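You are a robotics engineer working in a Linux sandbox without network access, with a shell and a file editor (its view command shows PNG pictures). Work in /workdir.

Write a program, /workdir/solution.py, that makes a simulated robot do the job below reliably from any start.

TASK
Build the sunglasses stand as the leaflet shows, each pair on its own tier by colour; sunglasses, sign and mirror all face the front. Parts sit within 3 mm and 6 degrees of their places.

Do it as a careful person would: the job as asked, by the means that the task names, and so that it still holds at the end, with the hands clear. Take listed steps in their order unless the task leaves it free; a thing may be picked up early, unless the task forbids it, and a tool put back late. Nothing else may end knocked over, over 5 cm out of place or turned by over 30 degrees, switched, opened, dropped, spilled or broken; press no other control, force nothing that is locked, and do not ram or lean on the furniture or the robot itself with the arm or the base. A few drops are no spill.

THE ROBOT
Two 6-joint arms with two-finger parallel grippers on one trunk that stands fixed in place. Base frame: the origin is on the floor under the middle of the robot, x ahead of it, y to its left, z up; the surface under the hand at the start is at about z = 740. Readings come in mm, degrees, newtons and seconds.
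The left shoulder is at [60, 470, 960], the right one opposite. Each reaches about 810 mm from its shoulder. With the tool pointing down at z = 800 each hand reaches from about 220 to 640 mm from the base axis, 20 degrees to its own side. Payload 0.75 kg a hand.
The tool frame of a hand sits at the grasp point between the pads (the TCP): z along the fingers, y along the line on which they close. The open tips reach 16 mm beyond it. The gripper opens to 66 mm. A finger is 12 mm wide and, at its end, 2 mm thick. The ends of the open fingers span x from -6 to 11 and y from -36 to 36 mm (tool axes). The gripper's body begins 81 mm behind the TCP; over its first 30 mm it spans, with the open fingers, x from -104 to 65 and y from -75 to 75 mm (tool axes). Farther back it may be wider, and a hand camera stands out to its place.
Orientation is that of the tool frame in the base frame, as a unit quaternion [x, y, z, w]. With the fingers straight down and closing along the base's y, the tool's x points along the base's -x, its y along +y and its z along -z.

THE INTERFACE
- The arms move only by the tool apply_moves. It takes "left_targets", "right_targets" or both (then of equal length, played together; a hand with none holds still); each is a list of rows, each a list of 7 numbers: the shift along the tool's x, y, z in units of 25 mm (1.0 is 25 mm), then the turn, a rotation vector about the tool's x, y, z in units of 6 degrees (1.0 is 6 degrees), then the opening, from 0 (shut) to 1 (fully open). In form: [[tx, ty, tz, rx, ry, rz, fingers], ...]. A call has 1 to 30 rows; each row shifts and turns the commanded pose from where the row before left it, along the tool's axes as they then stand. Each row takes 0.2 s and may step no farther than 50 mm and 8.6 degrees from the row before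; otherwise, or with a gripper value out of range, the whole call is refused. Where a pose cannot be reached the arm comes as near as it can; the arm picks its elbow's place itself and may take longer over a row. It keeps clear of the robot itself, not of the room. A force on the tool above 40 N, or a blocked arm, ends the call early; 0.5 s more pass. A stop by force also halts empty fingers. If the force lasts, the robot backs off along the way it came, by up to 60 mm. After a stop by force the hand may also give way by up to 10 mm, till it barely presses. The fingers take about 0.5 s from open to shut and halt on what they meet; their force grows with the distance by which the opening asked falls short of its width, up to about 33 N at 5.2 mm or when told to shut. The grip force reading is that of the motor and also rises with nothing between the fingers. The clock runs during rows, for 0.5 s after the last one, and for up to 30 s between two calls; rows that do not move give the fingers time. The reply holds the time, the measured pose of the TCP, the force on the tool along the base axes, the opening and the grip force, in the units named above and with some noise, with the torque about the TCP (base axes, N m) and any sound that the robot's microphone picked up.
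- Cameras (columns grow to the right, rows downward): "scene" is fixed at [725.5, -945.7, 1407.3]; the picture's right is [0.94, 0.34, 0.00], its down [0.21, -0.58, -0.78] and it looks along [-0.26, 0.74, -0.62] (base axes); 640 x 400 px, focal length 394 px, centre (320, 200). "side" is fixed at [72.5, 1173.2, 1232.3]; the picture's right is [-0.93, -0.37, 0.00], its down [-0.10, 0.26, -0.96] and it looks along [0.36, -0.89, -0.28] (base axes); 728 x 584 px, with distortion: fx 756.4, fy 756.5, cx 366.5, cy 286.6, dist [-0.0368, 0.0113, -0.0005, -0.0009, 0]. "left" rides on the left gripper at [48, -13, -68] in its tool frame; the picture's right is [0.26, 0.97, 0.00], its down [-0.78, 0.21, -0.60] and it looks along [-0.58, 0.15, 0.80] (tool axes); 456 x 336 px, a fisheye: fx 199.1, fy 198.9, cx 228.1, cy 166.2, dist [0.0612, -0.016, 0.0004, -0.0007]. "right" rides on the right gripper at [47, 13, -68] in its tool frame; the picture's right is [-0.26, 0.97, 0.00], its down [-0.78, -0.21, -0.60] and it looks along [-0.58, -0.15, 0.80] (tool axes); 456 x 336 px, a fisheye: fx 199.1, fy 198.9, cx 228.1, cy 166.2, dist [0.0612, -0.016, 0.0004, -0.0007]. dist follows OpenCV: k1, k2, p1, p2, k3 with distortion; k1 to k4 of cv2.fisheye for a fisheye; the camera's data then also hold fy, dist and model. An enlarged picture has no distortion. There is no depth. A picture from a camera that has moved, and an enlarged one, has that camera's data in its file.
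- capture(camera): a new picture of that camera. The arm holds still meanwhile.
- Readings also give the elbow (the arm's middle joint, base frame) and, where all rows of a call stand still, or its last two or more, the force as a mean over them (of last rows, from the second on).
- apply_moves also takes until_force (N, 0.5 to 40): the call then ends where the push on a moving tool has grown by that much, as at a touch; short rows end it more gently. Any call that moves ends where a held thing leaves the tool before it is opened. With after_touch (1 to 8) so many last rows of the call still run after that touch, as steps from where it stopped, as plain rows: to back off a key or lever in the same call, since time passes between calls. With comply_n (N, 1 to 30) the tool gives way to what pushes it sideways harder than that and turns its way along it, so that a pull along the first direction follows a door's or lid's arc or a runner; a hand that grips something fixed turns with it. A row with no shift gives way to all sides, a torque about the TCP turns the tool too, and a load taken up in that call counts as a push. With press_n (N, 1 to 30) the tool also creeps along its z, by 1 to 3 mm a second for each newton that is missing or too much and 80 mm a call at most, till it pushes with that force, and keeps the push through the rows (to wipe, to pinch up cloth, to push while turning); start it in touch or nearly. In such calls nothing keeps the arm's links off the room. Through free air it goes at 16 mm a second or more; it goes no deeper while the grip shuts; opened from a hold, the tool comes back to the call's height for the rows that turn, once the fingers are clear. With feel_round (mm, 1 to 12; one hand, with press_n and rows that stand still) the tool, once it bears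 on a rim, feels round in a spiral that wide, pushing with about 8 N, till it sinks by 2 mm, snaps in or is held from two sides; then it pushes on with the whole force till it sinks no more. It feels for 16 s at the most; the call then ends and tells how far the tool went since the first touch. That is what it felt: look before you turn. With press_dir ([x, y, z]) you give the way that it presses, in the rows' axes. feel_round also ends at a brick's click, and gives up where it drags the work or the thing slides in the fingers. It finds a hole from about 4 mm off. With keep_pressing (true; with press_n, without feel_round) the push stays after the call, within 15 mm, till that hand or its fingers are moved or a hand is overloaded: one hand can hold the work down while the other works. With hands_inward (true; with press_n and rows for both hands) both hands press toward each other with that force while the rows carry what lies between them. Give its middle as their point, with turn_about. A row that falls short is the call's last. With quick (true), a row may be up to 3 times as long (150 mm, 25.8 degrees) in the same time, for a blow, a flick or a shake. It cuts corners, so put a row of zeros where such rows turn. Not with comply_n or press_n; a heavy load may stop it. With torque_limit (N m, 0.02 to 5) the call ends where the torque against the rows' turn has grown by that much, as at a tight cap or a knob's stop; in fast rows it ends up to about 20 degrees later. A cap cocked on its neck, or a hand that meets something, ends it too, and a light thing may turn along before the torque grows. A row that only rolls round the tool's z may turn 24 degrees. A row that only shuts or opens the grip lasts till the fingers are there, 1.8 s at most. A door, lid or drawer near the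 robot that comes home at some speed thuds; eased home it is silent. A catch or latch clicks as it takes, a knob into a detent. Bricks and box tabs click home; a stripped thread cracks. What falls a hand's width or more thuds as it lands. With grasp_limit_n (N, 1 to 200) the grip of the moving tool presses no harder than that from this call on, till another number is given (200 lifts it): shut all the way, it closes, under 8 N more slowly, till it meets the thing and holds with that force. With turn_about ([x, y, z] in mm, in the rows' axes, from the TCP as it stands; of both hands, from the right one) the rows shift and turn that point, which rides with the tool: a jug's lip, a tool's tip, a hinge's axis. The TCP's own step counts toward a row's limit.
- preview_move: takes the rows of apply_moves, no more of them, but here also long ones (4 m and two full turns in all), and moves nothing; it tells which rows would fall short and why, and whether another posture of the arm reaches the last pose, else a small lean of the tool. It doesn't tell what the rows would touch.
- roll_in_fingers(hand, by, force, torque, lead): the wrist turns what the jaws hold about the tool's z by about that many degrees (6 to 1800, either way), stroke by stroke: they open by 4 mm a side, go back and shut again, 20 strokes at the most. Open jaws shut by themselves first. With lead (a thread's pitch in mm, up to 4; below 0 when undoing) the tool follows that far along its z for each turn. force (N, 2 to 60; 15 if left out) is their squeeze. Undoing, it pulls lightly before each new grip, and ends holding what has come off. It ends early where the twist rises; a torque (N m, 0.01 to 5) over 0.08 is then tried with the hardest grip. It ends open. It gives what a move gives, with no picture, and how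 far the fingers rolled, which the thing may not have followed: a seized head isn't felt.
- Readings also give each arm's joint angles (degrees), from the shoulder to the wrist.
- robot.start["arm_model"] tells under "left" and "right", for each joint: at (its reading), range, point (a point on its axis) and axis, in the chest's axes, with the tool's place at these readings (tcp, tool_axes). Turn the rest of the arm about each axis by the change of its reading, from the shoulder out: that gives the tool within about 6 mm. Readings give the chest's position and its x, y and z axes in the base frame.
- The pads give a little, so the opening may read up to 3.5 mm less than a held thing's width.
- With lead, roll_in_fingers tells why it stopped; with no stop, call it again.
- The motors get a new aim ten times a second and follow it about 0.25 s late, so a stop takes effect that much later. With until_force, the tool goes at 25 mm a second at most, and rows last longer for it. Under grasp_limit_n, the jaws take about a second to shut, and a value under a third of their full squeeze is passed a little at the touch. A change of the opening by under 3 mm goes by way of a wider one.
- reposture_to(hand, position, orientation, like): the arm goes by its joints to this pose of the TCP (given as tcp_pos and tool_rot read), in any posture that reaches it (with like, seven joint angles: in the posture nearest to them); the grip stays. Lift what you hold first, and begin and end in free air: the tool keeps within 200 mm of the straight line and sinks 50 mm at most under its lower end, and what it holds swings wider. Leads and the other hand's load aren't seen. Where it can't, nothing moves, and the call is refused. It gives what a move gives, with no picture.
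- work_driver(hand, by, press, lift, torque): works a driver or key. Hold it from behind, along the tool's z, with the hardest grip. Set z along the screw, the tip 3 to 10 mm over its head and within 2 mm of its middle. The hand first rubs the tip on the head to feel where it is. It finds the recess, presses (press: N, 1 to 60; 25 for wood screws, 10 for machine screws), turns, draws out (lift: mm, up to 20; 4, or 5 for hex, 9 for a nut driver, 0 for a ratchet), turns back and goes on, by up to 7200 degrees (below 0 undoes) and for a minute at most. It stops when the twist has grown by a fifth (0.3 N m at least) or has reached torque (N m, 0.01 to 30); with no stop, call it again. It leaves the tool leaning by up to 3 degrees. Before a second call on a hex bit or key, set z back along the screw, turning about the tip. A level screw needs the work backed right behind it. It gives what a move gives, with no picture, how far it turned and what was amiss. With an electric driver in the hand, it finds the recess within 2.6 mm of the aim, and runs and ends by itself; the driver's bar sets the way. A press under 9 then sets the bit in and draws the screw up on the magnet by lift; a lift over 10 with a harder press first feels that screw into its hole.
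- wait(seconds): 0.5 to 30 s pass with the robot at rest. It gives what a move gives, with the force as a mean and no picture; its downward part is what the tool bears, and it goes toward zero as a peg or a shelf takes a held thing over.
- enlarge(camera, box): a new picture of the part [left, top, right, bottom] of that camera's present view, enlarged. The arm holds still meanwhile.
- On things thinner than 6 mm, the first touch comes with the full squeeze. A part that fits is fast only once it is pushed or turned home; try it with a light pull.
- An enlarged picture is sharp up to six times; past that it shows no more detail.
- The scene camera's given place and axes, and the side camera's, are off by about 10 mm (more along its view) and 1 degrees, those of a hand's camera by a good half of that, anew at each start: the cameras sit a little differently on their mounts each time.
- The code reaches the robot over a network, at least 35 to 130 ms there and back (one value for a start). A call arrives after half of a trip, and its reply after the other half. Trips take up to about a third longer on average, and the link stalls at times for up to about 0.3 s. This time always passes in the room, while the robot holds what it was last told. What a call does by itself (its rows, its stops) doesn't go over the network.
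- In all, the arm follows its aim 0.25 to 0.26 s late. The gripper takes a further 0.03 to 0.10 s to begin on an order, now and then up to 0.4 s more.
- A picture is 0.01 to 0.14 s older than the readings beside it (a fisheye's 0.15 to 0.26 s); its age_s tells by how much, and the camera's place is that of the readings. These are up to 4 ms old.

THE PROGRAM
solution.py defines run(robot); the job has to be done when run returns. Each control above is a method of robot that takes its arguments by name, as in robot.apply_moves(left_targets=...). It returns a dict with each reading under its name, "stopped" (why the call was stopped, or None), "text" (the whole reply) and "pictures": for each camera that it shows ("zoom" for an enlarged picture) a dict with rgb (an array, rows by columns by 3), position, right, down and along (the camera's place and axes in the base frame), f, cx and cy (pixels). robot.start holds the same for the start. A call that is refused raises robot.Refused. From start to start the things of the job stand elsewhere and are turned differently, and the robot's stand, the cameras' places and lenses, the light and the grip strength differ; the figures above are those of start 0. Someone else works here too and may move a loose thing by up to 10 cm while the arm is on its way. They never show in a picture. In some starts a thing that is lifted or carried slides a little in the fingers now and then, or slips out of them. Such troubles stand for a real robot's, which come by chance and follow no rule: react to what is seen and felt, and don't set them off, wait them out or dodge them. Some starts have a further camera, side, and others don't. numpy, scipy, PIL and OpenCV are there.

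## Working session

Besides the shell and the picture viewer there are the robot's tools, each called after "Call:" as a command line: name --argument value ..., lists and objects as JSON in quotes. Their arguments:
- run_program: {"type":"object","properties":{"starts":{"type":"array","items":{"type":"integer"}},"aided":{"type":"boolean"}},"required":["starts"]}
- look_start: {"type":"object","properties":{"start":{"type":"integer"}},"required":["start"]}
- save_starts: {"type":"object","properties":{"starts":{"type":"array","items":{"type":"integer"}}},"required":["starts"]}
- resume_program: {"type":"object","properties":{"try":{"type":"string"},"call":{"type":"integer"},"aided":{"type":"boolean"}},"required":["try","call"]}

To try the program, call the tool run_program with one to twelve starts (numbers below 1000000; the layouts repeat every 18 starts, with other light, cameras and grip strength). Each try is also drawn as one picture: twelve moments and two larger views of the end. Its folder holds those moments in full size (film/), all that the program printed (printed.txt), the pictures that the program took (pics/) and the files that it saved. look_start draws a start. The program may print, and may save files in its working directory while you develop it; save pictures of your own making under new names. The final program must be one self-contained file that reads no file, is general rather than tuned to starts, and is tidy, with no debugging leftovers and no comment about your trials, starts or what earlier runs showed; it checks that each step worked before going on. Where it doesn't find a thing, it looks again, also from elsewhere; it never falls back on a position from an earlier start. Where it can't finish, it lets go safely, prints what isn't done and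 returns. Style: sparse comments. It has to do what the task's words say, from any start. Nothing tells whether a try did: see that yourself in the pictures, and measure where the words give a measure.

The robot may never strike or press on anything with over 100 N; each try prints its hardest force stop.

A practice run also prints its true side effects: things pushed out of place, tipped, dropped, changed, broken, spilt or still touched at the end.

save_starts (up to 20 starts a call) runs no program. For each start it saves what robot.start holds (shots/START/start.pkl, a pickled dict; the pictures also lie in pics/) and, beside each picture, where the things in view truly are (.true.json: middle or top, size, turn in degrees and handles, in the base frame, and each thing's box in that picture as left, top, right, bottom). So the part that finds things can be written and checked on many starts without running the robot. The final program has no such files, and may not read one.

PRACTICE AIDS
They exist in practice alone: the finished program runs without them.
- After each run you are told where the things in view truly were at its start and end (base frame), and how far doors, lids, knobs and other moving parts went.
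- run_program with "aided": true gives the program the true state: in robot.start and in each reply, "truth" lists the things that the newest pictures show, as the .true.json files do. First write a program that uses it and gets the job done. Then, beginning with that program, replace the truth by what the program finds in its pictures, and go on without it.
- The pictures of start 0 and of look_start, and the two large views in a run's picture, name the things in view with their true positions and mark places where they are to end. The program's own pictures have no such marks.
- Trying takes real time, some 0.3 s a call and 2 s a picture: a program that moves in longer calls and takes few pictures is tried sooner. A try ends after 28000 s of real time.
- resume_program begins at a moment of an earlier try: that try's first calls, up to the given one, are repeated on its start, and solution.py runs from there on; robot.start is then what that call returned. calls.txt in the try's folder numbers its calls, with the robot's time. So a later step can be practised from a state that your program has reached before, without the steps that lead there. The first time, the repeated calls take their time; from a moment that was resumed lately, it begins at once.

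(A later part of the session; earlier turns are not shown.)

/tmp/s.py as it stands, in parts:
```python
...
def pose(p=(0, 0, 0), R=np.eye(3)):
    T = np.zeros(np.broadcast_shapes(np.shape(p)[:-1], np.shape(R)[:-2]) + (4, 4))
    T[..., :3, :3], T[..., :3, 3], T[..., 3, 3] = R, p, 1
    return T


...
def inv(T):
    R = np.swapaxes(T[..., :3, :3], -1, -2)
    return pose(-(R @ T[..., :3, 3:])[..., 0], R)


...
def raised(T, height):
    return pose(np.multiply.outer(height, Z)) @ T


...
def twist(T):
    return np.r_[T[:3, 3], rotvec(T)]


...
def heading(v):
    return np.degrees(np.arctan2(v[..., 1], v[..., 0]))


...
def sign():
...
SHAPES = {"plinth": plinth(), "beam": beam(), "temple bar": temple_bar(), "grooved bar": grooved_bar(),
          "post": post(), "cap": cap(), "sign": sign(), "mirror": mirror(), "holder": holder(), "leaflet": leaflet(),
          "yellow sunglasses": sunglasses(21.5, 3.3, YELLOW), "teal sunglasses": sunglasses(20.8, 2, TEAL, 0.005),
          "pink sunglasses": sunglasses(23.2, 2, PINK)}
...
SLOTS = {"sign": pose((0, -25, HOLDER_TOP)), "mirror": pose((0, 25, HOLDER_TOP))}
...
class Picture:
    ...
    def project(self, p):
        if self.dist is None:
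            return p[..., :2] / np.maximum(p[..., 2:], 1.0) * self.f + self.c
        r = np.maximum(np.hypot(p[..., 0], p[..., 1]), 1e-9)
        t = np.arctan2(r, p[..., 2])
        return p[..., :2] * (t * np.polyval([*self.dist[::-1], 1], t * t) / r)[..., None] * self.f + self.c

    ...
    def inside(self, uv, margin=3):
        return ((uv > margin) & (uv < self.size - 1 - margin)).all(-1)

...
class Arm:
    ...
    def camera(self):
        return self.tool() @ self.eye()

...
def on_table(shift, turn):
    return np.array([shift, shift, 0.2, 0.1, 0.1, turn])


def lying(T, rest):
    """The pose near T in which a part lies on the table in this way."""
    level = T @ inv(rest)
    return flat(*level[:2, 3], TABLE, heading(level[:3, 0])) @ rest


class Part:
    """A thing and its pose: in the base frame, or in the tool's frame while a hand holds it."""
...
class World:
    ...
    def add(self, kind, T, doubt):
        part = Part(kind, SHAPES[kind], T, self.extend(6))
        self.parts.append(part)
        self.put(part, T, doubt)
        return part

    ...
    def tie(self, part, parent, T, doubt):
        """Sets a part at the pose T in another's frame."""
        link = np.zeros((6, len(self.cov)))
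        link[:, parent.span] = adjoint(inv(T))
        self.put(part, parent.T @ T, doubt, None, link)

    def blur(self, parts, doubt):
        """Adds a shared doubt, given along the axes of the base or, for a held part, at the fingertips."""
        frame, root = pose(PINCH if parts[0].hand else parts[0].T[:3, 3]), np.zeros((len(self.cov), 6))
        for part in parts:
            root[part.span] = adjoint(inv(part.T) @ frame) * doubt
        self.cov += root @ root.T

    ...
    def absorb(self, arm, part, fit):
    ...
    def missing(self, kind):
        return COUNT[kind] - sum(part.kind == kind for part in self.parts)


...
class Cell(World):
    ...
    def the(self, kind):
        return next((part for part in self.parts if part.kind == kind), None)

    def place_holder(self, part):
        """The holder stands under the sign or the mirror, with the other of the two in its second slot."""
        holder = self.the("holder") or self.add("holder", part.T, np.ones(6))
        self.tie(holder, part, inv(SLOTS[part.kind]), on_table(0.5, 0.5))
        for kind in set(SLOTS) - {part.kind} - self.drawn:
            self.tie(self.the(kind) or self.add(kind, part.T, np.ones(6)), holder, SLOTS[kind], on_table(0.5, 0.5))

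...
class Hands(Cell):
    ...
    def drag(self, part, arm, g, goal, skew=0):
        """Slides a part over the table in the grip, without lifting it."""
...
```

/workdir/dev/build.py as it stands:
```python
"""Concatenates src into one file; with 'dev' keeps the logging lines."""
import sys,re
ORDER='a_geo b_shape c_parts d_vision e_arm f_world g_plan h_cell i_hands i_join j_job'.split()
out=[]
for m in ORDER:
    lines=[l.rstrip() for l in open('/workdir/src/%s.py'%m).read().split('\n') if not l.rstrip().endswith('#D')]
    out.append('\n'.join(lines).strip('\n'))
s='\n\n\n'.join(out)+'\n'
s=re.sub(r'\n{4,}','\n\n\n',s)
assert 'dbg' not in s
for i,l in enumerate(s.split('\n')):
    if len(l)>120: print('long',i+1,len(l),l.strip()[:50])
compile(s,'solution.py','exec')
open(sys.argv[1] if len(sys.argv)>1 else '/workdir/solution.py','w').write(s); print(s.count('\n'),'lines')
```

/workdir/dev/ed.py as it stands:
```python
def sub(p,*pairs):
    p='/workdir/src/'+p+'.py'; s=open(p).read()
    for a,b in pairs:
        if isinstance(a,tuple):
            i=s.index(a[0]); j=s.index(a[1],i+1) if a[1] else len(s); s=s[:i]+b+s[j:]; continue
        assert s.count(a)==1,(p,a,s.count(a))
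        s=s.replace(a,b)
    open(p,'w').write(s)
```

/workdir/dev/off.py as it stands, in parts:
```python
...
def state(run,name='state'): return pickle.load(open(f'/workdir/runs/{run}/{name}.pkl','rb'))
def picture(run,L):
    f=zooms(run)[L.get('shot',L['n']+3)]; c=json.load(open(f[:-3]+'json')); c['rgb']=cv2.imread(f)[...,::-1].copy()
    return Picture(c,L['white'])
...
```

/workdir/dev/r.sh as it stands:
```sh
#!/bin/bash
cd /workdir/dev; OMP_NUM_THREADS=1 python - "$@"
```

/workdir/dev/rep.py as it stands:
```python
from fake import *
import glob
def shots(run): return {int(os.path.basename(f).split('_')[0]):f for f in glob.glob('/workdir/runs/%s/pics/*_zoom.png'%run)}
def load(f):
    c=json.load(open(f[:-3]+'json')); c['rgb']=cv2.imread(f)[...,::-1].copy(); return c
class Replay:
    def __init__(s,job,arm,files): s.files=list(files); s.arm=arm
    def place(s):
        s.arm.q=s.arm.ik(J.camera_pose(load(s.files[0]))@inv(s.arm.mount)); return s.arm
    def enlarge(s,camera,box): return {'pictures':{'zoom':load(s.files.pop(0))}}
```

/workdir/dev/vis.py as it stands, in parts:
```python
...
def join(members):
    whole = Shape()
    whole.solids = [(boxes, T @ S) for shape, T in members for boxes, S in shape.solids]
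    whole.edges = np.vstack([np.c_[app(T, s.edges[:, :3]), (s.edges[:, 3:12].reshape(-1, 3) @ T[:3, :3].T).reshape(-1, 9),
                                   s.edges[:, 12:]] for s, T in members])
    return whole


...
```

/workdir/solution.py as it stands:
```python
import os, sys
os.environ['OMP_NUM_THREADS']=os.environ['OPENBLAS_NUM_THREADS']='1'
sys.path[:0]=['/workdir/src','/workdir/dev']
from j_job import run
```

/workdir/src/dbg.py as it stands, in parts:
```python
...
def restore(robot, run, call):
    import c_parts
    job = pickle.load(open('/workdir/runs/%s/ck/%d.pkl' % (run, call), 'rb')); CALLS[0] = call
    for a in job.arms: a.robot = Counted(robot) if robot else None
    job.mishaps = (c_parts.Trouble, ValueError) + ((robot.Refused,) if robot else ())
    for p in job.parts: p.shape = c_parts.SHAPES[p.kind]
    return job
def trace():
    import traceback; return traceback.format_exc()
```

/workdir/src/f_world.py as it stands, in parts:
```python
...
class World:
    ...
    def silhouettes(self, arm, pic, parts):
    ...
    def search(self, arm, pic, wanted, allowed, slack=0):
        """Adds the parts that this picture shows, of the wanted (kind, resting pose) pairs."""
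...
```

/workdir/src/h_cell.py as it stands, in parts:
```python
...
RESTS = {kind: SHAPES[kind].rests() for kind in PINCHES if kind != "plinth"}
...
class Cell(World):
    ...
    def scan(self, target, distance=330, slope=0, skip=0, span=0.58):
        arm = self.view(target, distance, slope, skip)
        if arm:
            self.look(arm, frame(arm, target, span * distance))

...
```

```bash
cd /workdir; cat src/e_arm.py | sed -n '/def read/,$p' | head -150; grep -n "def zooms" -A6 dev/*.py | head -20; grep -n "^def " dev/rep.py
```

```text
    def read(self, reply):
        R = Rotation.from_quat(reply[self.name + "_tool_rot"]).as_matrix()
        self.q = self.ik(pose(reply[self.name + "_tcp_pos"], R))
        self.width, self.force = reply[self.name + "_grip_width"], np.array(reply[self.name + "_force"])

    def play(self, commands, rest=1, **options):
        """Sends the command through these joint angles, each at its pace; tells why it was stopped, if it was."""
        rows, here, q = [], self.fk(self.command), self.command
        for goal, pace in commands:
            way = self.fk(np.linspace(q, goal, 9))
            steps = inv(way[:-1]) @ way[1:]
            size = 8 * max(norm(steps[:, :3, 3], axis=1).max() / 44, norm(rotvec(steps), axis=1).max() / 7.6)
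            for T in self.fk(np.linspace(q, goal, int(size / pace) + 2)[1:]):
                rows.append([*(twist(inv(here) @ T) / [25, 25, 25, 6, 6, 6]), self.opening / OPEN])
                here = T
            q = goal
        rows += [[0, 0, 0, 0, 0, 0, self.opening / OPEN]] * rest
        for i in range(0, len(rows), 30):
            targets = {self.name + "_targets": np.array(rows[i:i + 30]).tolist()}
            reply = self.robot.apply_moves(**targets, **options)
            self.read(reply)
            if reply["stopped"] or "short by" in reply["text"]:
                dbg.log("STOP", reply["stopped"], [s for s in reply["text"].split("\n") if "short" in s])  #D
                self.command, self.adrift = self.aim(self.q, 0), True
                return reply["stopped"] or "a row fell short"
        self.command = q
        return None

    def anchor(self):
        """Rows only shift the command, so it is set outright whenever it is not known."""
        T, self.adrift = self.fk(self.command), False
        readings = self.command * [-self.side, 1, 1, -self.side, 1, -self.side]
        try:
            self.read(self.robot.reposture_to(hand=self.name, position=T[:3, 3].tolist(),
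                                              orientation=Rotation.from_matrix(T[:3, :3]).as_quat().tolist(),
                                              like=np.insert(readings, 2, 0).tolist()))
        except self.robot.Refused:
            self.adrift = True

    def aim(self, q, strain):
        """The command that brings the readings to q, against each joint's sag and friction."""
        load = self.weight(q)
        return q + self.bias - GIVE * load + (FRICTION + DRAG * abs(load)) * strain

    def move(self, path, pace=1.0, push=None):
        """Moves the readings through these postures; with push, in touch, it ends bearing down with so many newtons."""
        commands, q, strain = [], self.q, self.strain
        start, sent = self.q, self.command  #D
        for goal in path:
            wanted = np.where(abs(goal - q) > 0.06, np.sign(goal - q), strain)
            if (wanted != strain)[1:3].any() and (pace < 1 or not commands):
                commands.append((self.aim(q, np.where(wanted == strain, wanted, 0.7 * wanted)), max(pace, 0.5)))
            commands.append((self.aim(goal, wanted), pace))
            before, q, strain = q, goal, wanted
        if push:
            T, places, axes = self.chain(q)
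            torque = (np.cross(T[:3, 3] - places, -push * Z) * axes).sum(1) / 1000
            commands.append((self.aim(q, strain) + GIVE * torque, pace))
        stopped = self.play(commands)
        went = self.q - before
        self.strain = np.where(abs(went) > 0.25, np.sign(went), strain)
        if push is None and not stopped:
            self.bias += (0.7 if self.adrift else 0.25) * (self.command - self.aim(self.q, self.strain))
        dbg.moved(self, start, sent, path)  #D
        return stopped

    def relax(self):
        self.strain = np.zeros(6)
        self.play([(self.aim(self.q, 0), 0.5)])

    def jaws(self, opening, **options):
        self.opening = opening
        return self.play([], rest=2, **options)

    def zoom(self, points, margin=0.04):
        """An enlarged picture that shows these points of the base frame."""
        cam = app(inv(self.camera()), points)
        xy = np.clip(cam[:, :2] / np.maximum(cam[:, 2:], 1), [-1.3, -1.05], [1.3, 1.0])
        low, high = xy.min(0) - margin, xy.max(0) + margin
        rim = lattice(*np.linspace(low, high, 5).T)
        lens = self.lens
        K = np.array([[lens["f"], 0, lens["cx"]], [0, lens["fy"], lens["cy"]], [0, 0, 1]])
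        uv = cv2.fisheye.distortPoints(rim[None], K, np.array(lens["dist"]))[0].reshape(5, 5, 2)
        box = [uv[0, :, 0].max(), uv[:, 0, 1].max(), uv[-1, :, 0].min(), uv[:, -1, 1].min()]
        return self.enlarge(box)

    def enlarge(self, box):
        size = np.array(self.lens["rgb"].shape[1::-1])
        low = np.clip(box[:2], 0, size - 60)
        box = np.r_[low, np.clip(box[2:], low + 60, size)]
        shot = self.robot.enlarge(camera=self.name, box=[int(v) for v in box])["pictures"]["zoom"]
        dbg.SHOT[0] += 1  #D
        pic = Picture(shot, self.white)
        pic.mask_dark(moved(fingers(self.width, -60, 3).screen, inv(self.eye())))
        return pic
dev/off.py:7:def zooms(run): return sorted(glob.glob(f'/workdir/runs/{run}/pics/*_zoom.png'),key=lambda f:int(os.path.basename(f).split('_')[0]))
dev/off.py-8-def state(run,name='state'): return pickle.load(open(f'/workdir/runs/{run}/{name}.pkl','rb'))
dev/off.py-9-def picture(run,L):
dev/off.py-10-    f=zooms(run)[L.get('shot',L['n']+3)]; c=json.load(open(f[:-3]+'json')); c['rgb']=cv2.imread(f)[...,::-1].copy()
dev/off.py-11-    return Picture(c,L['white'])
dev/off.py-12-def replay(run,n,S=None,cls=None):
dev/off.py-13-    S=S or state(run); L=[l for l in S['looks'] if l['n']==n][0]
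3:def shots(run): return {int(os.path.basename(f).split('_')[0]):f for f in glob.glob('/workdir/runs/%s/pics/*_zoom.png'%run)}
4:def load(f):
```

```bash
cd /workdir; sed -n 12,30p dev/off.py; cd dev; PYTHONPATH=. python - <<'EOF'
from ed import sub
sub('f_world',('''        known, found = self.silhouettes(arm, pic, self.parts), []
''','''        backdrop = FIXTURES * any(kind in SLOTS for kind, _ in wanted)
        known, found = self.silhouettes(arm, pic, [part for part in self.parts if part.kind not in backdrop]), []
'''))
sub('c_parts',('''HOLDER_TOP = 18.0
''','''FIXTURES = ("holder", "leaflet")
HOLDER_TOP = 18.0
'''))
sub('h_cell',('part.kind not in ("holder", "leaflet")','part.kind not in FIXTURES'))
sub('j_job',('p.kind in ("holder", "leaflet")','p.kind in FIXTURES'))
EOF
cd ..; dev/r.sh <<'EOF'
from fake import *
import off
run='035_start205'; S=state(run)
import copy
for L in S['looks']:
    if not 56<=L['n']<=121: continue
    job=dbg.restore(None,run,180)
    arm=[a for a in job.arms if a.name==L['arm']][0]; arm.q=L['q']; arm.width=L['width']
    for a in job.arms:
        if a.held: job.parts.remove(a.held); a.held=None
        if a is not arm: a.q=a.home
    pic=off.picture(run,L)
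    uv=pic.project(J.app(J.inv(arm.camera()),np.array([[642,222,790.]])))
    if not pic.inside(uv).all(): continue
    wanted=[('mirror',r) for r in [J.pose((0,0,18)),*J.RESTS['mirror']]]
    f=job.search(arm,pic,wanted,J.in_workspace,J.PROPPED)
    print(L['n'],L['arm'],[(p.T[:3,3].round(),round(J.heading(p.T[:3,0]))) for p in f],' '.join('%s[%.2f %.2f %.2f f%.2f]'%(T[:3,3].round(),f.score,f.weakest,f.fill,f.facing) for f,k,T in job.tried if f.score>.33))
EOF
```

```text
def replay(run,n,S=None,cls=None):
    S=S or state(run); L=[l for l in S['looks'] if l['n']==n][0]
    W=(cls or h_job.Cell)(Stub(int(run.split('start')[-1]))); arm=[a for a in W.arms if a.name==L['arm']][0]
    arm.mount=L['eye']; arm.q=arm.ik(L['C']@inv(L['eye'])); arm.width=L['width']; W.cov*=.1**2
    for k,T,h,b,_ in L['parts']:
        p=W.add(k,T,on_table(1,.5)); p.built=b
        if h: W.put(p,inv(arm.tool())@T,np.array([1,1,1,1,1,1.]),arm); arm.held=p
    pic=picture(run,L); pic.mask_dark(moved(fingers(arm.width,-60,3).screen,inv(arm.eye())))
    return W,arm,pic
56 left [(array([644., 225., 756.]), -146)] [644. 225. 756.][0.50 0.44 0.93 f0.69]
57 left [(array([643., 225., 757.]), -146)] [644. 225. 757.][0.61 0.50 0.94 f0.69] [643. 225. 757.][0.61 0.50 0.94 f0.69]
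58 left [(array([642., 225., 759.]), -146)] [644. 225. 757.][0.51 0.49 0.89 f0.68] [598. 212. 768.][0.34 0.33 0.70 f0.07]
59 left [(array([641., 223., 757.]), -146)] [641. 223. 757.][0.56 0.50 0.95 f0.70]
60 left [] [644. 226. 755.][0.79 0.50 0.92 f0.00] [619. 209. 756.][0.50 0.50 0.95 f0.00] [649. 229. 757.][0.71 0.50 0.81 f0.00] [663. 236. 751.][0.68 0.50 0.79 f0.00] [675. 244. 754.][0.64 0.50 0.81 f0.00]
61 left [(array([713., 171., 744.]), 34)] [641. 230. 756.][0.37 0.31 0.90 f0.71] [683. 227. 746.][0.33 0.20 0.96 f0.86] [712. 171. 743.][0.45 0.35 0.95 f0.89] [641. 266. 743.][0.48 0.16 0.85 f0.02]
62 left [] [651. 227. 754.][0.66 0.50 0.94 f0.00] [668. 235. 754.][0.73 0.50 0.90 f0.00] [637. 220. 753.][0.56 0.50 0.94 f0.00] [651. 227. 753.][0.68 0.50 0.94 f0.00]
63 left [(array([639., 228., 758.]), -147)] [640. 228. 757.][0.58 0.48 0.92 f0.69] [636. 228. 759.][0.55 0.45 0.88 f0.65] [766. 239. 759.][0.54 0.50 0.75 f0.00]
64 left [(array([643., 226., 757.]), -146)] [644. 226. 756.][0.61 0.52 0.91 f0.61]
65 left [] 
66 left [] [563. 201. 758.][0.36 0.36 0.83 f0.00] [561. 201. 758.][0.36 0.36 0.92 f0.00] [544. 202. 758.][0.34 0.35 0.83 f0.00] [546. 207. 758.][0.38 0.39 0.83 f0.00] [586. 200. 755.][0.37 0.38 0.77 f0.00] [648. 234. 757.][0.42 0.32 0.91 f0.69]
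67 left [(array([645., 224., 756.]), -146)] [646. 225. 755.][0.53 0.51 0.93 f0.69] [623. 219. 760.][0.43 0.38 0.88 f0.67]
68 left [] [635. 219. 755.][0.53 0.50 0.95 f0.00] [581. 189. 758.][0.35 0.36 0.95 f0.00] [592. 193. 757.][0.40 0.41 0.94 f0.00] [649. 226. 754.][0.55 0.50 0.94 f0.00]
69 left [(array([672., 258., 746.]), -178)] [582. 200. 755.][0.40 0.41 0.85 f0.00] [562. 200. 758.][0.38 0.38 0.95 f0.00] [559. 201. 757.][0.40 0.40 0.95 f0.00] [594. 200. 754.][0.38 0.39 0.73 f0.00] [539. 202. 760.][0.34 0.35 0.85 f0.00] [607. 200. 752.][0.38 0.38 0.81 f0.00] [680. 258. 745.][0.49 0.45 0.98 f0.68] [685. 197. 745.][0.56 0.48 0.98 f0.69]
70 left [] [583. 194. 755.][0.43 0.43 0.80 f0.00] [566. 191. 756.][0.44 0.44 0.91 f0.00] [558. 189. 757.][0.41 0.42 0.93 f0.00] [581. 193. 754.][0.43 0.44 0.82 f0.00]
75 right [] 
91 left [] 
92 right [] 
95 right [] 
106 left [(array([637., 230., 759.]), -146)] [573. 223. 756.][0.43 0.43 0.84 f0.00] [552. 228. 758.][0.48 0.48 0.95 f0.00] [534. 239. 759.][0.35 0.35 0.87 f0.00] [636. 231. 760.][0.48 0.38 0.78 f0.63] [624. 229. 760.][0.39 0.28 0.83 f0.65]
107 right [] 
108 left [] [637. 296. 756.][0.37 0.39 0.38 f0.00] [586. 223. 751.][0.50 0.50 0.69 f0.00] [563. 252. 755.][0.57 0.50 0.89 f0.00]
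109 right [(array([647., 240., 755.]), -148)] [651. 246. 752.][0.72 0.59 0.84 f0.69] [630. 219. 757.][0.50 0.37 0.93 f0.72] [651. 213. 758.][0.33 0.33 0.74 f0.00] [634. 208. 765.][0.51 0.48 0.19 f-0.63] [739. 357. 743.][0.37 0.23 0.92 f0.69] [673. 363. 748.][0.44 0.28 0.96 f0.77] [726. 331. 748.][0.51 0.30 0.93 f0.75] [671. 359. 746.][0.47 0.31 0.96 f0.77] [721. 322. 747.][0.56 0.32 0.96 f0.79]
112 right [(array([644., 233., 757.]), -147)] [646. 239. 755.][0.72 0.59 0.87 f0.67] [654. 268. 746.][0.68 0.57 0.82 f0.67] [637. 212. 763.][0.68 0.57 0.83 f0.63] [717. 349. 742.][0.44 0.27 0.95 f0.78] [668. 371. 744.][0.34 0.28 0.97 f0.77] [661. 352. 747.][0.41 0.27 0.97 f0.76] [719. 353. 746.][0.38 0.27 0.95 f0.77]
113 right [] 
114 right [] 
115 right [] 
118 right [(array([654., 269., 752.]), -143)] [675. 285. 749.][0.53 0.36 0.96 f0.81] [697. 311. 742.][0.67 0.50 0.91 f0.82] [761. 488. 742.][0.33 0.37 0.93 f0.79] [804. 446. 741.][0.46 0.47 0.97 f0.83] [812. 452. 744.][0.44 0.46 0.94 f0.80] [750. 475. 741.][0.46 0.47 0.95 f0.82] [764. 504. 742.][0.34 0.38 0.90 f0.76] [820. 476. 743.][0.37 0.41 0.94 f0.85]
```

```bash
cd /workdir/dev; PYTHONPATH=. python - <<'EOF'
from ed import sub
sub('f_world',('''        backdrop = FIXTURES * any(kind in SLOTS for kind, _ in wanted)
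        known, found = self.silhouettes(arm, pic, [part for part in self.parts if part.kind not in backdrop]), []
''','''        known, found = self.silhouettes(arm, pic, [part for part in self.parts if part.kind != "holder"]), []
'''))
EOF
cd ..; cat > /tmp/t.py <<'EOF'
from fake import *
import off
run='035_start205'; S=state(run)
for L in S['looks']:
    if not 56<=L['n']<=121: continue
    job=dbg.restore(None,run,180)
    arm=[a for a in job.arms if a.name==L['arm']][0]; arm.q=L['q']; arm.width=L['width']
    for a in job.arms:
        if a.held: job.parts.remove(a.held); a.held=None
        if a is not arm: a.q=a.home
    pic=off.picture(run,L)
    uv=pic.project(J.app(J.inv(arm.camera()),np.array([[642,222,790.]])))
    if not pic.inside(uv).all(): continue
    wanted=[('mirror',r) for r in [J.pose((0,0,18)),*J.RESTS['mirror']]]
    f=job.search(arm,pic,wanted,J.in_workspace,J.PROPPED)
    print(L['n'],L['arm'][0],[(p.T[:3,3].round().tolist(),round(J.heading(p.T[:3,0])),round(p.score,2)) for p in f],end=' | ')
EOF
dev/r.sh < /tmp/t.py
```

```text
56 l [([644.0, 226.0, 756.0], -146, np.float64(0.44))] | 57 l [] | 58 l [] | 59 l [([641.0, 223.0, 757.0], -146, np.float64(0.55))] | 60 l [] | 61 l [([654.0, 275.0, 744.0], -145, np.float64(0.57))] | 62 l [] | 63 l [] | 64 l [] | 65 l [] | 66 l [] | 67 l [] | 68 l [] | 69 l [] | 70 l [] | 75 r [] | 91 l [] | 92 r [] | 95 r [] | 106 l [] | 107 r [] | 108 l [] | 109 r [([638.0, 244.0, 750.0], -135, np.float64(0.53))] | 112 r [([637.0, 218.0, 759.0], -139, np.float64(0.51))] | 113 r [] | 114 r [] | 115 r [] | 118 r [] | 
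```

```bash
cd /workdir/dev; PYTHONPATH=. python - <<'EOF'
from ed import sub
sub('h_cell',('''        """Looks for missing parts: upright at first, and lying in any way once something has been lost."""
''','''        """Looks for missing parts: upright at first, and lying in any way once something has been lost."""
        self.check_slots(arm, pic)
'''),('''    def identify(self, part):
''','''    def check_slots(self, arm, pic):
        """A missing sign or mirror may still stand in the holder."""
        holder, doubt = self.the("holder"), on_table(6, 5)
        for kind in [kind for kind in SLOTS if holder and self.missing(kind)]:
            T = holder.T @ SLOTS[kind]
            fit = self.fit(arm, pic, Part(kind, SHAPES[kind], T, None), np.diag(doubt ** 2))
            if fit.good and fit.score > 0.44 and fit.weakest > 0.3 and fit.facing > 0.15:
                self.absorb(arm, self.add(kind, T, doubt), fit)
                self.place_holder(self.the(kind))

    def identify(self, part):
'''))
sub('i_hands',('''        self.drawn.add(part.kind)
''','''        self.drawn.add(part.kind)
        if part.kind in SLOTS:
            self.blur([p for p in self.parts if p.kind in ("holder", *SLOTS) and not (p.hand or p.built)], on_table(3, 3))
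'''))
EOF
cd ..; sed -i "s/    f=job.search.*/    job.check_slots(arm,pic); f=[p for p in job.parts if p.kind=='mirror']/" /tmp/t.py; dev/r.sh < /tmp/t.py; python dev/build.py /tmp/s.py
```

```text
56 l [] | 57 l [] | 58 l [] | 59 l [] | 60 l [] | 61 l [] | 62 l [] | 63 l [([636.0, 231.0, 758.0], -147, np.float64(0.47))] | 64 l [] | 65 l [] | 66 l [] | 67 l [] | 68 l [] | 69 l [] | 70 l [] | 75 r [] | 91 l [] | 92 r [] | 95 r [] | 106 l [([641.0, 229.0, 758.0], -145, np.float64(0.5))] | 107 r [] | 108 l [([640.0, 228.0, 758.0], -145, np.float64(0.62))] | 109 r [([639.0, 226.0, 758.0], -146, np.float64(0.51))] | 112 r [([640.0, 227.0, 758.0], -147, np.float64(0.49))] | 113 r [] | 114 r [] | 115 r [] | 118 r [([637.0, 226.0, 758.0], -148, np.float64(0.6))] | long 1651 122 self.blur([p for p in self.parts if p.kind in ("ho
2414 lines
```

```bash
cd /workdir; cat > /tmp/t2.py <<'EOF'
from fake import *
import off
run='035_start205'; S=state(run)
for L in S['looks']:
    if L['n'] in (5,14,17,18,46,47,48,56,57,58,59):
        print(L['n'],[(k,T[:3,3].round(1).tolist(),round(J.heading(T[:3,0]),1)) for k,T,h,b,_ in L['parts'] if k in('holder','mirror','sign') and not b])
    if not 56<=L['n']<=59: continue
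    job=dbg.restore(None,run,180)
    arm=[a for a in job.arms if a.name==L['arm']][0]; arm.q=L['q']; arm.width=L['width']
    for a in job.arms:
        if a.held: job.parts.remove(a.held); a.held=None
        if a is not arm: a.q=a.home
    pic=off.picture(run,L)
    T=job.the('holder').T@J.SLOTS['mirror']
    for d in ((6,5),(10,10)):
        f=job.fit(arm,pic,J.Part('mirror',J.SHAPES['mirror'],T,None),np.diag(J.on_table(*d)**2))
        U=arm.camera()@f.T
        print('   ',T[:3,3],J.heading(T[:3,0]),f.good,'%.2f %.2f %.2f %.2f s%.1f'%(f.score,f.weakest,f.fill,f.facing,f.strain),U[:3,3],J.heading(U[:3,0]))
EOF
dev/r.sh < /tmp/t2.py
```

```text
5 [('sign', [617.2, 266.8, 758.0], np.float64(-125.0)), ('holder', [637.9, 252.4, 740.1], np.float64(-125.0)), ('mirror', [658.4, 238.1, 758.1], np.float64(-125.0))]
14 [('sign', [614.8, 263.6, 758.0], np.float64(-125.7)), ('holder', [635.2, 249.0, 740.1], np.float64(-125.7)), ('mirror', [655.6, 234.4, 758.1], np.float64(-125.8))]
17 [('sign', [615.1, 264.6, 758.0], np.float64(-146.2)), ('holder', [629.0, 243.8, 740.0], np.float64(-146.5)), ('mirror', [642.8, 222.9, 758.0], np.float64(-146.5))]
18 [('sign', [615.2, 264.7, 758.0], np.float64(-146.2)), ('holder', [629.0, 243.8, 740.0], np.float64(-146.5)), ('mirror', [642.8, 223.0, 758.0], np.float64(-146.5))]
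46 [('sign', [615.2, 264.6, 758.1], np.float64(-146.1)), ('holder', [628.7, 243.6, 740.1], np.float64(-146.5)), ('mirror', [642.6, 222.7, 758.1], np.float64(-146.8))]
47 [('sign', [615.1, 264.6, 758.1], np.float64(-146.0)), ('holder', [628.6, 243.6, 740.1], np.float64(-146.5)), ('mirror', [642.5, 222.7, 758.1], np.float64(-146.7))]
48 [('sign', [616.3, 265.3, 803.0], np.float64(-146.2)), ('holder', [628.6, 243.5, 740.1], np.float64(-146.4)), ('mirror', [642.5, 222.7, 758.1], np.float64(-146.7))]
56 [('holder', [629.5, 243.3, 740.3], np.float64(-146.4))]
    [642.31 222.77 758.09] -146.41083057204546 False 0.35 0.33 0.87 0.65 s1.7 [635.33 230.82 758.51] -146.45198651562907
    [642.31 222.77 758.09] -146.41083057204546 True 0.35 0.33 0.87 0.65 s1.3 [635.12 230.98 758.92] -146.36631956751634
57 [('holder', [629.5, 243.3, 740.3], np.float64(-146.4))]
    [642.31 222.77 758.09] -146.41083057204546 True 0.42 0.34 0.87 0.65 s1.9 [634.13 230.77 758.02] -147.02811095406622
    [642.31 222.77 758.09] -146.41083057204546 True 0.41 0.33 0.86 0.64 s1.5 [633.44 230.98 758.48] -147.0969969257058
58 [('holder', [629.4, 243.6, 740.3], np.float64(-146.5))]
    [642.31 222.77 758.09] -146.41083057204546 True 0.30 0.30 0.90 0.69 s1.7 [632.66 226.94 756.56] -146.80156604926762
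    [642.31 222.77 758.09] -146.41083057204546 False 0.30 0.29 0.85 0.65 s1.2 [632.43 227.84 758.21] -146.0642322970253
59 [('holder', [629.1, 243.7, 740.3], np.float64(-146.5))]
    [642.31 222.77 758.09] -146.41083057204546 True 0.40 0.36 0.87 0.65 s1.6 [634.45 229.69 757.77] -146.9523359311874
    [642.31 222.77 758.09] -146.41083057204546 True 0.40 0.36 0.87 0.65 s1.1 [634.26 229.78 758.03] -146.9771069414573
```

```bash
cd /workdir; cat > /tmp/t2.py <<'EOF'
from fake import *
import off, d_vision as D
run='035_start205'; S=state(run); ims=[]
for L in S['looks']:
    if L['n'] not in (57,59,63,109): continue
    job=dbg.restore(None,run,180)
    arm=[a for a in job.arms if a.name==L['arm']][0]; arm.q=L['q']; arm.width=L['width']
    for a in job.arms:
        if a.held: job.parts.remove(a.held); a.held=None
        if a is not arm: a.q=a.home
    pic=off.picture(run,L)
    T=job.the('holder').T@J.SLOTS['mirror']
    f=job.fit(arm,pic,J.Part('mirror',J.SHAPES['mirror'],T,None),np.diag(np.array([5,4,3,10,10,4.])**2))
    U=arm.camera()@f.T
    print(f.good,'%.2f %.2f %.2f %.2f s%.1f'%(f.score,f.weakest,f.fill,f.facing,f.strain),J.twist(J.inv(T)@U))
    im=pic.rgb.copy(); c=f.trace.uv.mean(0).astype(int); 
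    im=cv2.resize(im,None,fx=3,fy=3,interpolation=cv2.INTER_CUBIC)
    for u,v in f.trace.uv: cv2.circle(im,(int(u*3+1),int(v*3+1)),1,(0,255,0),-1)
    im=cv2.copyMakeBorder(im,300,300,300,300,0); ims.append(im[c[1]*3+50:c[1]*3+550,c[0]*3+50:c[0]*3+550])
cv2.imwrite('/workdir/v/m.jpg',np.vstack([np.hstack(ims[:2]),np.hstack(ims[2:])])[...,::-1])
EOF
dev/r.sh < /tmp/t2.py
```

```text
True 0.62 0.51 0.92 0.67 s0.9 [-1.48 -1.65 -0.64  8.1   0.06  0.35]
True 0.52 0.45 0.95 0.70 s0.9 [ 0.65 -1.19 -1.15  7.98 -0.    0.05]
True 0.62 0.49 0.93 0.67 s1.0 [-1.42 -2.21 -0.85  7.92  0.    0.33]
True 0.71 0.58 0.82 0.64 s1.0 [-0.18 -0.42  0.83  9.39  0.66 -0.18]
```

View /workdir/v/m.jpg

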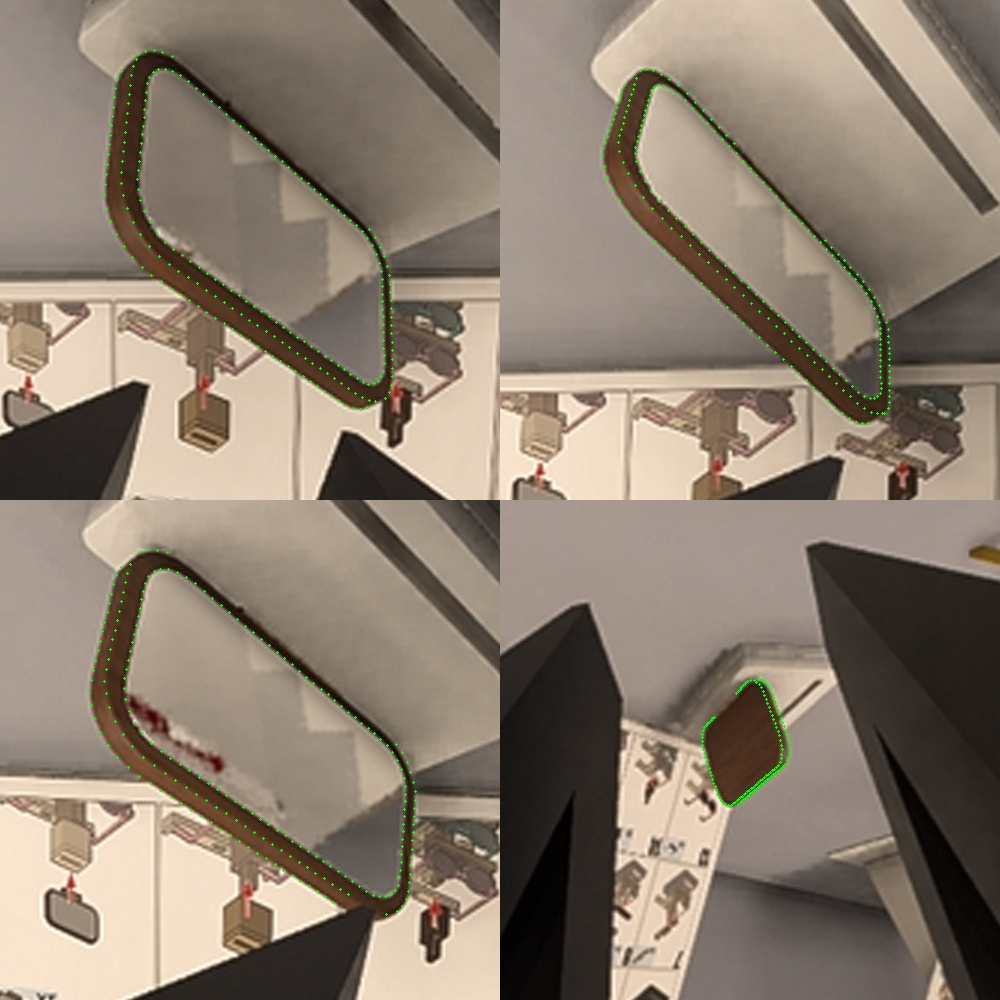

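```bash
cd /workdir/dev; PYTHONPATH=. python - <<'EOF'
from ed import sub
sub('f_world',('''PROPPED = np.array([0, 0, 7, 5, 5, 0])
''','''PROPPED = np.array([0, 0, 7, 5, 5, 0])
LEANING = np.diag([0.5, 0.5, 0.2, 5, 0.3, 0.5]) ** 2  # the play of a plate in the holder's slot
'''))
sub('h_cell',('''            self.blur([part], slid if part.hand else on_table(9, 7))
''','''            self.blur([part], slid if part.hand else on_table(9, 7))
            self.cov[part.span, part.span] += LEANING * (part in self.slotted())
'''),
(('''    def check_slots(self, arm, pic):''','''    def identify(self, part):'''),'''    def check_slots(self, arm, pic):
        """A missing sign or mirror may still stand in the holder."""
        holder, doubt = self.the("holder"), on_table(6, 5)
        for kind in [kind for kind in SLOTS if holder and self.missing(kind)]:
            T = holder.T @ SLOTS[kind]
            fit = self.fit(arm, pic, Part(kind, SHAPES[kind], T, None), np.diag(doubt ** 2) + LEANING)
            if fit.good and fit.score > 0.44 and fit.weakest > 0.3 and fit.facing > 0.15:
                part = self.add(kind, T, doubt)
                self.jostle(2)
                self.absorb(arm, part, fit)

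    def slotted(self):
        return [part for part in self.parts if part.kind in SLOTS and part.T[2, 2] > 0.9
                and not (part.hand or part.built)]

    def jostle(self, doubt):
        """The holder may have shifted, and what stands in it may have come to lean."""
        self.blur([self.the("holder"), *self.slotted()], on_table(doubt, doubt))
        for part in self.slotted():
            self.cov[part.span, part.span] += LEANING

'''),
('''        self.tie(holder, part, inv(SLOTS[part.kind]), on_table(0.5, 0.5))
''','''        upright = inv(part.T) @ lying(part.T, pose(HOLDER_TOP * Z))
        self.tie(holder, part, upright @ inv(SLOTS[part.kind]), on_table(0.5, 0.5))
'''),
('''        for part in [part for part in found if part.kind in SLOTS and part.T[2, 2] > 0.9][:1]:
''','''        for part in [part for part in found if part in self.slotted()][:1]:
'''),
('''        self.unsure += [part for part in found if self.lost and part.kind in RESTS
                        and not (part.kind in SLOTS and part.T[2, 2] > 0.9)]
''','''        self.unsure += [part for part in found if self.lost and part.kind in RESTS and part not in self.slotted()]
'''))
sub('i_hands',('''            self.blur([p for p in self.parts if p.kind in ("holder", *SLOTS) and not (p.hand or p.built)], on_table(3, 3))
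''','''            self.jostle(2)
'''),('''                self.place_holder(part)
''','''                self.place_holder(part)
                self.jostle(1)
'''))
sub('j_job',('''            self.drag(sign, arm, g, move @ sign.T, skew)
''','''            self.drag(sign, arm, g, move @ sign.T, skew)
            self.scan(raised(holder.T, 40)[:3, 3], 240, span=0.4)
'''))
EOF
grep -n "def identify" -B3 ../src/h_cell.py | head; cd ..; dev/r.sh < /tmp/t.py; python dev/build.py /tmp/s.py; cat dev/ed.py
```

```text
163-        for part in self.slotted():
164-            self.cov[part.span, part.span] += LEANING
165-
166:    def identify(self, part):
56 l [([643.0, 225.0, 758.0], -146, np.float64(0.46))] | 57 l [([642.0, 225.0, 758.0], -146, np.float64(0.6))] | 58 l [([643.0, 225.0, 758.0], -146, np.float64(0.45))] | 59 l [([641.0, 224.0, 758.0], -146, np.float64(0.52))] | 60 l [] | 61 l [([641.0, 225.0, 758.0], -146, np.float64(0.46))] | 62 l [] | 63 l [([642.0, 225.0, 758.0], -146, np.float64(0.62))] | 64 l [([642.0, 226.0, 758.0], -146, np.float64(0.55))] | 65 l [] | 66 l [([643.0, 225.0, 758.0], -146, np.float64(0.54))] | 67 l [([644.0, 224.0, 758.0], -146, np.float64(0.5))] | 68 l [] | 69 l [([644.0, 224.0, 758.0], -148, np.float64(0.44))] | 70 l [([639.0, 223.0, 758.0], -147, np.float64(0.44))] | 75 r [] | 91 l [] | 92 r [] | 95 r [] | 106 l [([643.0, 226.0, 758.0], -145, np.float64(0.5))] | 107 r [] | 108 l [([639.0, 229.0, 758.0], -145, np.float64(0.64))] | 109 r [([642.0, 224.0, 758.0], -146, np.float64(0.71))] | 112 r [([642.0, 223.0, 758.0], -146, np.float64(0.71))] | 113 r [] | 114 r [] | 115 r [] | 118 r [([640.0, 225.0, 758.0], -147, np.float64(0.74))] | 2429 lines
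def sub(p,*pairs):
    p='/workdir/src/'+p+'.py'; s=open(p).read()
    for a,b in pairs:
        if isinstance(a,tuple):
            i=s.index(a[0]); j=s.index(a[1],i+1) if a[1] else len(s); s=s[:i]+b+s[j:]; continue
        assert s.count(a)==1,(p,a,s.count(a))
        s=s.replace(a,b)
    open(p,'w').write(s)
```

```bash
cd /workdir; for s in 208 211 213; do echo == $s; grep -n -B9 -A3 TROUBLE runs/035_start$s/log.txt | grep -v -E "found|tried" | cut -c1-170; done
```

```text
== 208
398- 632 L118 r beam[0.44 0.33 0.99 n348 s0.9] post[0.51 0.47 0.75 n98 s0.6] teal[0.65 0.62 0.67 n469 s1.7] !beam[0.00 0.00 0.00 n0 s0.0] tbar[0.74 0.57 0.82 n78 s1.3] gb
399- 632   RESULT beam True 0.44 0.61 [ 0.  -0.1  0.4 -0.2  0.3 -0.1]
400- 634 CHECKPOINT 423 temple bar
401- 634 GRASP temple bar right 62 [ 730.2 -435.2  740. ] tilt 45.0 skew -35 at [0.  0.  7.5]
402- 640 L119 r tbar[0.73 0.58 0.99 n281 s0.5]
403- 642 L120 r tbar[0.73 0.57 0.98 n278 s2.9]
404- 643   at grip [ 0.2 -0.9 -0.2]
405- 643   width 22.9 24
406- 645 L121 r !tbar[0.30 0.13 0.64 n245 s4.5]
407: 646 TROUBLE the temple bar does not show in the hand 
408- 646   REPLY stopped in row 1 (right hand): the held thing left the tool; the commanded pose is now the measured one | right joints allow a turn about the tool's z of
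409- 646 STOP stopped in row 1 (right hand): the held thing left the tool; the commanded pose is now the measured one []
410- 646   forget temple bar [ 730.7 -435.2  784.4]
--
580- 916 PASS mirror left 161 gap 37.0 [ 299.1  -61.  1143. ] at [ 0.   2.5 -6. ]
581- 920 L178 l mirror[0.84 0.50 0.94 n55 s0.3] !cap[0.00 0.00 0.00 n0 s0.0] !post[0.00 0.00 0.00 n0 s0.0] tbar[0.57 0.55 0.94 n269 s1.3] pink[0.57 0.49 0.73 n74 s0.7] be
582- 923 L179 r mirror[0.81 0.61 0.97 n73 s0.6] cap[0.72 0.51 0.98 n42 s0.4] tbar[0.47 0.46 0.96 n104 s0.6] pink[0.62 0.50 0.70 n57 s0.4] beam[0.58 0.50 0.94 n42 s0.4] !t
583- 925 L180 r mirror[0.79 0.62 0.95 n70 s1.3] cap[0.70 0.60 0.99 n79 s0.7] post[0.60 0.50 0.69 n59 s1.4] tbar[0.48 0.48 0.97 n106 s0.6] pink[0.65 0.50 0.63 n40 s0.0] be
584- 927   at grip [-3.2  3.8  0.3]
585- 928   at grip [-1.1  2.2 -0.4]
586- 928   at grip [-1.   1.9 -0.6]
587- 929   at grip [-0.9  1.6 -1.1]
588- 930   width 0.0 36.0
589: 931 TROUBLE the fingers missed the mirror 
590- 932 CHECKPOINT 654 mirror
591- 933 PASS mirror left 162 gap 30.0 [ 324.7  -95.2 1060.4] at [-38.   0.  22.]
592- 939 L181 l mirror[0.83 0.50 0.95 n44 s0.3]
== 211
192- 365 L56 l yellow[0.45 0.45 0.36 n360 s2.2] gbar[0.62 0.49 0.75 n98 s1.6] plinth[0.44 0.36 0.98 n217 s1.2] beam[0.47 0.41 0.98 n148 s1.9] sign[0.76 0.51 0.75 n62 s0.2
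193- 365   lay [-0.6 -1.5  6.2 -1.3 -1.3  0.4] [0. 0.]
194- 368   carry   [ 0.4 -1.9  2.9 -0.3 -0.4 -0.3] [ 1.3 -2.3  8.8]
195- 369   carry   [ 0.6 -1.9  2.9 -0.1 -0.4 -0.2] [-2.4  6.7  8.6]
196- 370   carry   [ 0.6 -1.7  3.1 -0.4 -0.2 -0.1] [  4.4 -10.2   4.3]
197- 371   carry   [ 0.7 -1.5  3.  -0.6 -0.2 -0. ] [  4.4 -13.1   3.8]
198- 373   carry   [ 0.7 -1.6  2.6 -0.3 -0.4  0. ] [-3.3  6.8 10.2]
199- 374 L57 l yellow[0.46 0.46 0.31 n365 s1.6] gbar[0.58 0.51 0.76 n97 s3.3] plinth[0.50 0.36 0.97 n254 s2.1] beam[0.53 0.32 0.98 n131 s1.8] sign[0.72 0.51 0.95 n62 s1.1
200- 374   lay [-0.1 -1.9  3.3 -0.8 -1.   0.2] [0. 0.]
201: 374 TROUBLE out of the left arm's reach 
202- 375 CHECKPOINT 225 yellow sunglasses
203- 377 PARK yellow sunglasses [350.7 476.4] 43 27.0 533.0
204- 386 L58 l yellow[0.48 0.48 0.78 n326 s0.4] holder[0.35 0.31 0.86 n117 s1.2]
--
222- 413   carry   [-0.3  1.5 -1.3  0.2  0.1 -0. ] [-2.6  7.6  0.8]
223- 414   carry   [0.1 0.1 0.1 0.1 0.1 0.1] [-2.8  7.9  1.1]
224- 415   carry   [ 0.7 -0.1  4.4 -0.4 -0.3 -0.1] [  4.7 -13.3   0.5]
225- 416   carry   [ 1.8 -1.2  4.  -0.5 -0.4  0.2] [-1.4  3.5  5.3]
226- 417   carry   [ 2.1 -1.2  3.3 -0.3 -0.7  0. ] [ 2.  -7.  10.3]
227- 418   carry   [ 2.4 -1.3  3.4 -0.3 -0.8  0. ] [-1.   4.7  6.8]
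228- 419   carry   [ 2.3 -1.1  3.3 -0.5 -0.6  0. ] [ 3.3 -7.6  9. ]
229- 420 L65 l yellow[0.46 0.46 0.31 n370 s1.2] gbar[0.63 0.51 0.77 n110 s1.1] plinth[0.51 0.39 0.95 n249 s1.5] beam[0.59 0.40 0.98 n120 s3.4] sign[0.74 0.51 0.95 n62 s0.
230- 420   lay [ 1.2 -1.6  4.3 -0.9 -1.3  0.1] [0. 0.]
231: 420 TROUBLE out of the left arm's reach 
232- 422 CHECKPOINT 257 yellow sunglasses
233- 422 PARK yellow sunglasses [338.8 498.8] 33 5.0 555.0
234- 432 L66 l yellow[0.45 0.45 0.78 n341 s0.9] holder[0.32 0.30 0.79 n146 s0.8]
== 213
86- 229 L33 l post[0.59 0.52 0.97 n180 s0.3]
87- 230   carry   [ 1.1  1.9 -0.7  0.2  0.1 -0. ] [0.6 0.  2. ]
88- 231   carry T [ 0.4 -0.5 -0.5  0.2  0.1  0.1] [1.5 0.  0.8]
89- 234 L34 l post[0.63 0.51 0.97 n131 s0.6]
90- 235 GRASP plinth right 160 [609.7 -62.6 739.9] tilt 42.0 skew 0 at [ 0. 26. 60.]
91- 242 L35 r plinth[0.65 0.60 0.90 n326 s0.8]
92- 245 L36 r plinth[0.68 0.59 0.90 n422 s0.5]
93- 245   at grip [1.3 1.2 0.7]
94- 246   width 17.1 15
95: 247 TROUBLE the fingers missed the plinth 
96- 256 SITE [348.  22.] -92.8917816167211 265.1505141898447
97- 257 GRASP plinth right 14 [609.6 -62.6 740. ] tilt -45.0 skew 0 at [ 0.  8. 30.]
98- 263 L37 r plinth[0.69 0.56 0.97 n350 s0.5] gbar[0.67 0.62 0.89 n437 s0.6] tbar[0.66 0.48 0.80 n282 s0.6] gbar[0.55 0.47 0.66 n184 s0.2]
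--
471- 784   RESULT grooved bar True 0.61 0.58 [-0.4  0.2  0.5 -0.4 -0.6  0.3]
472- 785   tenon 1.72
473- 786 CHECKPOINT 520 pink sunglasses
474- 786 GRASP pink sunglasses left 15 [398.9 175.7 739.8] tilt -0.0 skew 0 at [ 0.  0. 31.]
475- 791 L130 l !pink[0.13 0.02 0.26 n500 s3.9] !holder[0.13 0.27 0.85 n20 s0.3]
476- 791   forget pink sunglasses [398.9 175.7 739.8]
479- 792   forget pink sunglasses [398.9 175.7 739.8]
480: 792 TROUBLE the pink sunglasses is not where it was 
481- 796 L131 l !pink[0.13 0.02 0.75 n500 s2.8]
482- 799 L132 l !pink[0.09 0.03 0.08 n500 s1.3]
483- 801 L133 l pink[0.39 0.35 0.97 n500 s0.0]
484- 801 IDENTIFY pink sunglasses [0.  0.  0.  4.3 0.  4.3 0.  0. ] 4 [0.0, 0.0, 0.0, 0.42, 0.0, 0.4, 0.0, 0.0] [ -0.1   0.1  -1.  788.2]
485- 802 CHECKPOINT 530 pink sunglasses
486- 802 GRASP pink sunglasses left 137 [429.9 185.3 789.1] tilt 3.0 skew 0 at [-69.5  70.   34. ]
487- 804 L134 l !pink[0.36 0.25 0.90 n395 s3.4] !holder[0.19 0.14 0.88 n88 s1.1] !mirror[0.00 0.10 0.69 n37 s0.0]
488- 804   forget pink sunglasses [429.9 185.3 789.1]
489: 804 TROUBLE the pink sunglasses is not where it was 
490- 806 L135 l holder[0.43 0.18 0.56 n180 s2.0] mirror[0.51 0.40 0.89 n225 s5.5] post[0.49 0.44 0.79 n76 s3.3] tbar[0.49 0.48 0.88 n194 s1.4] !beam[0.00 0.00 0.00 n0 s0.
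```

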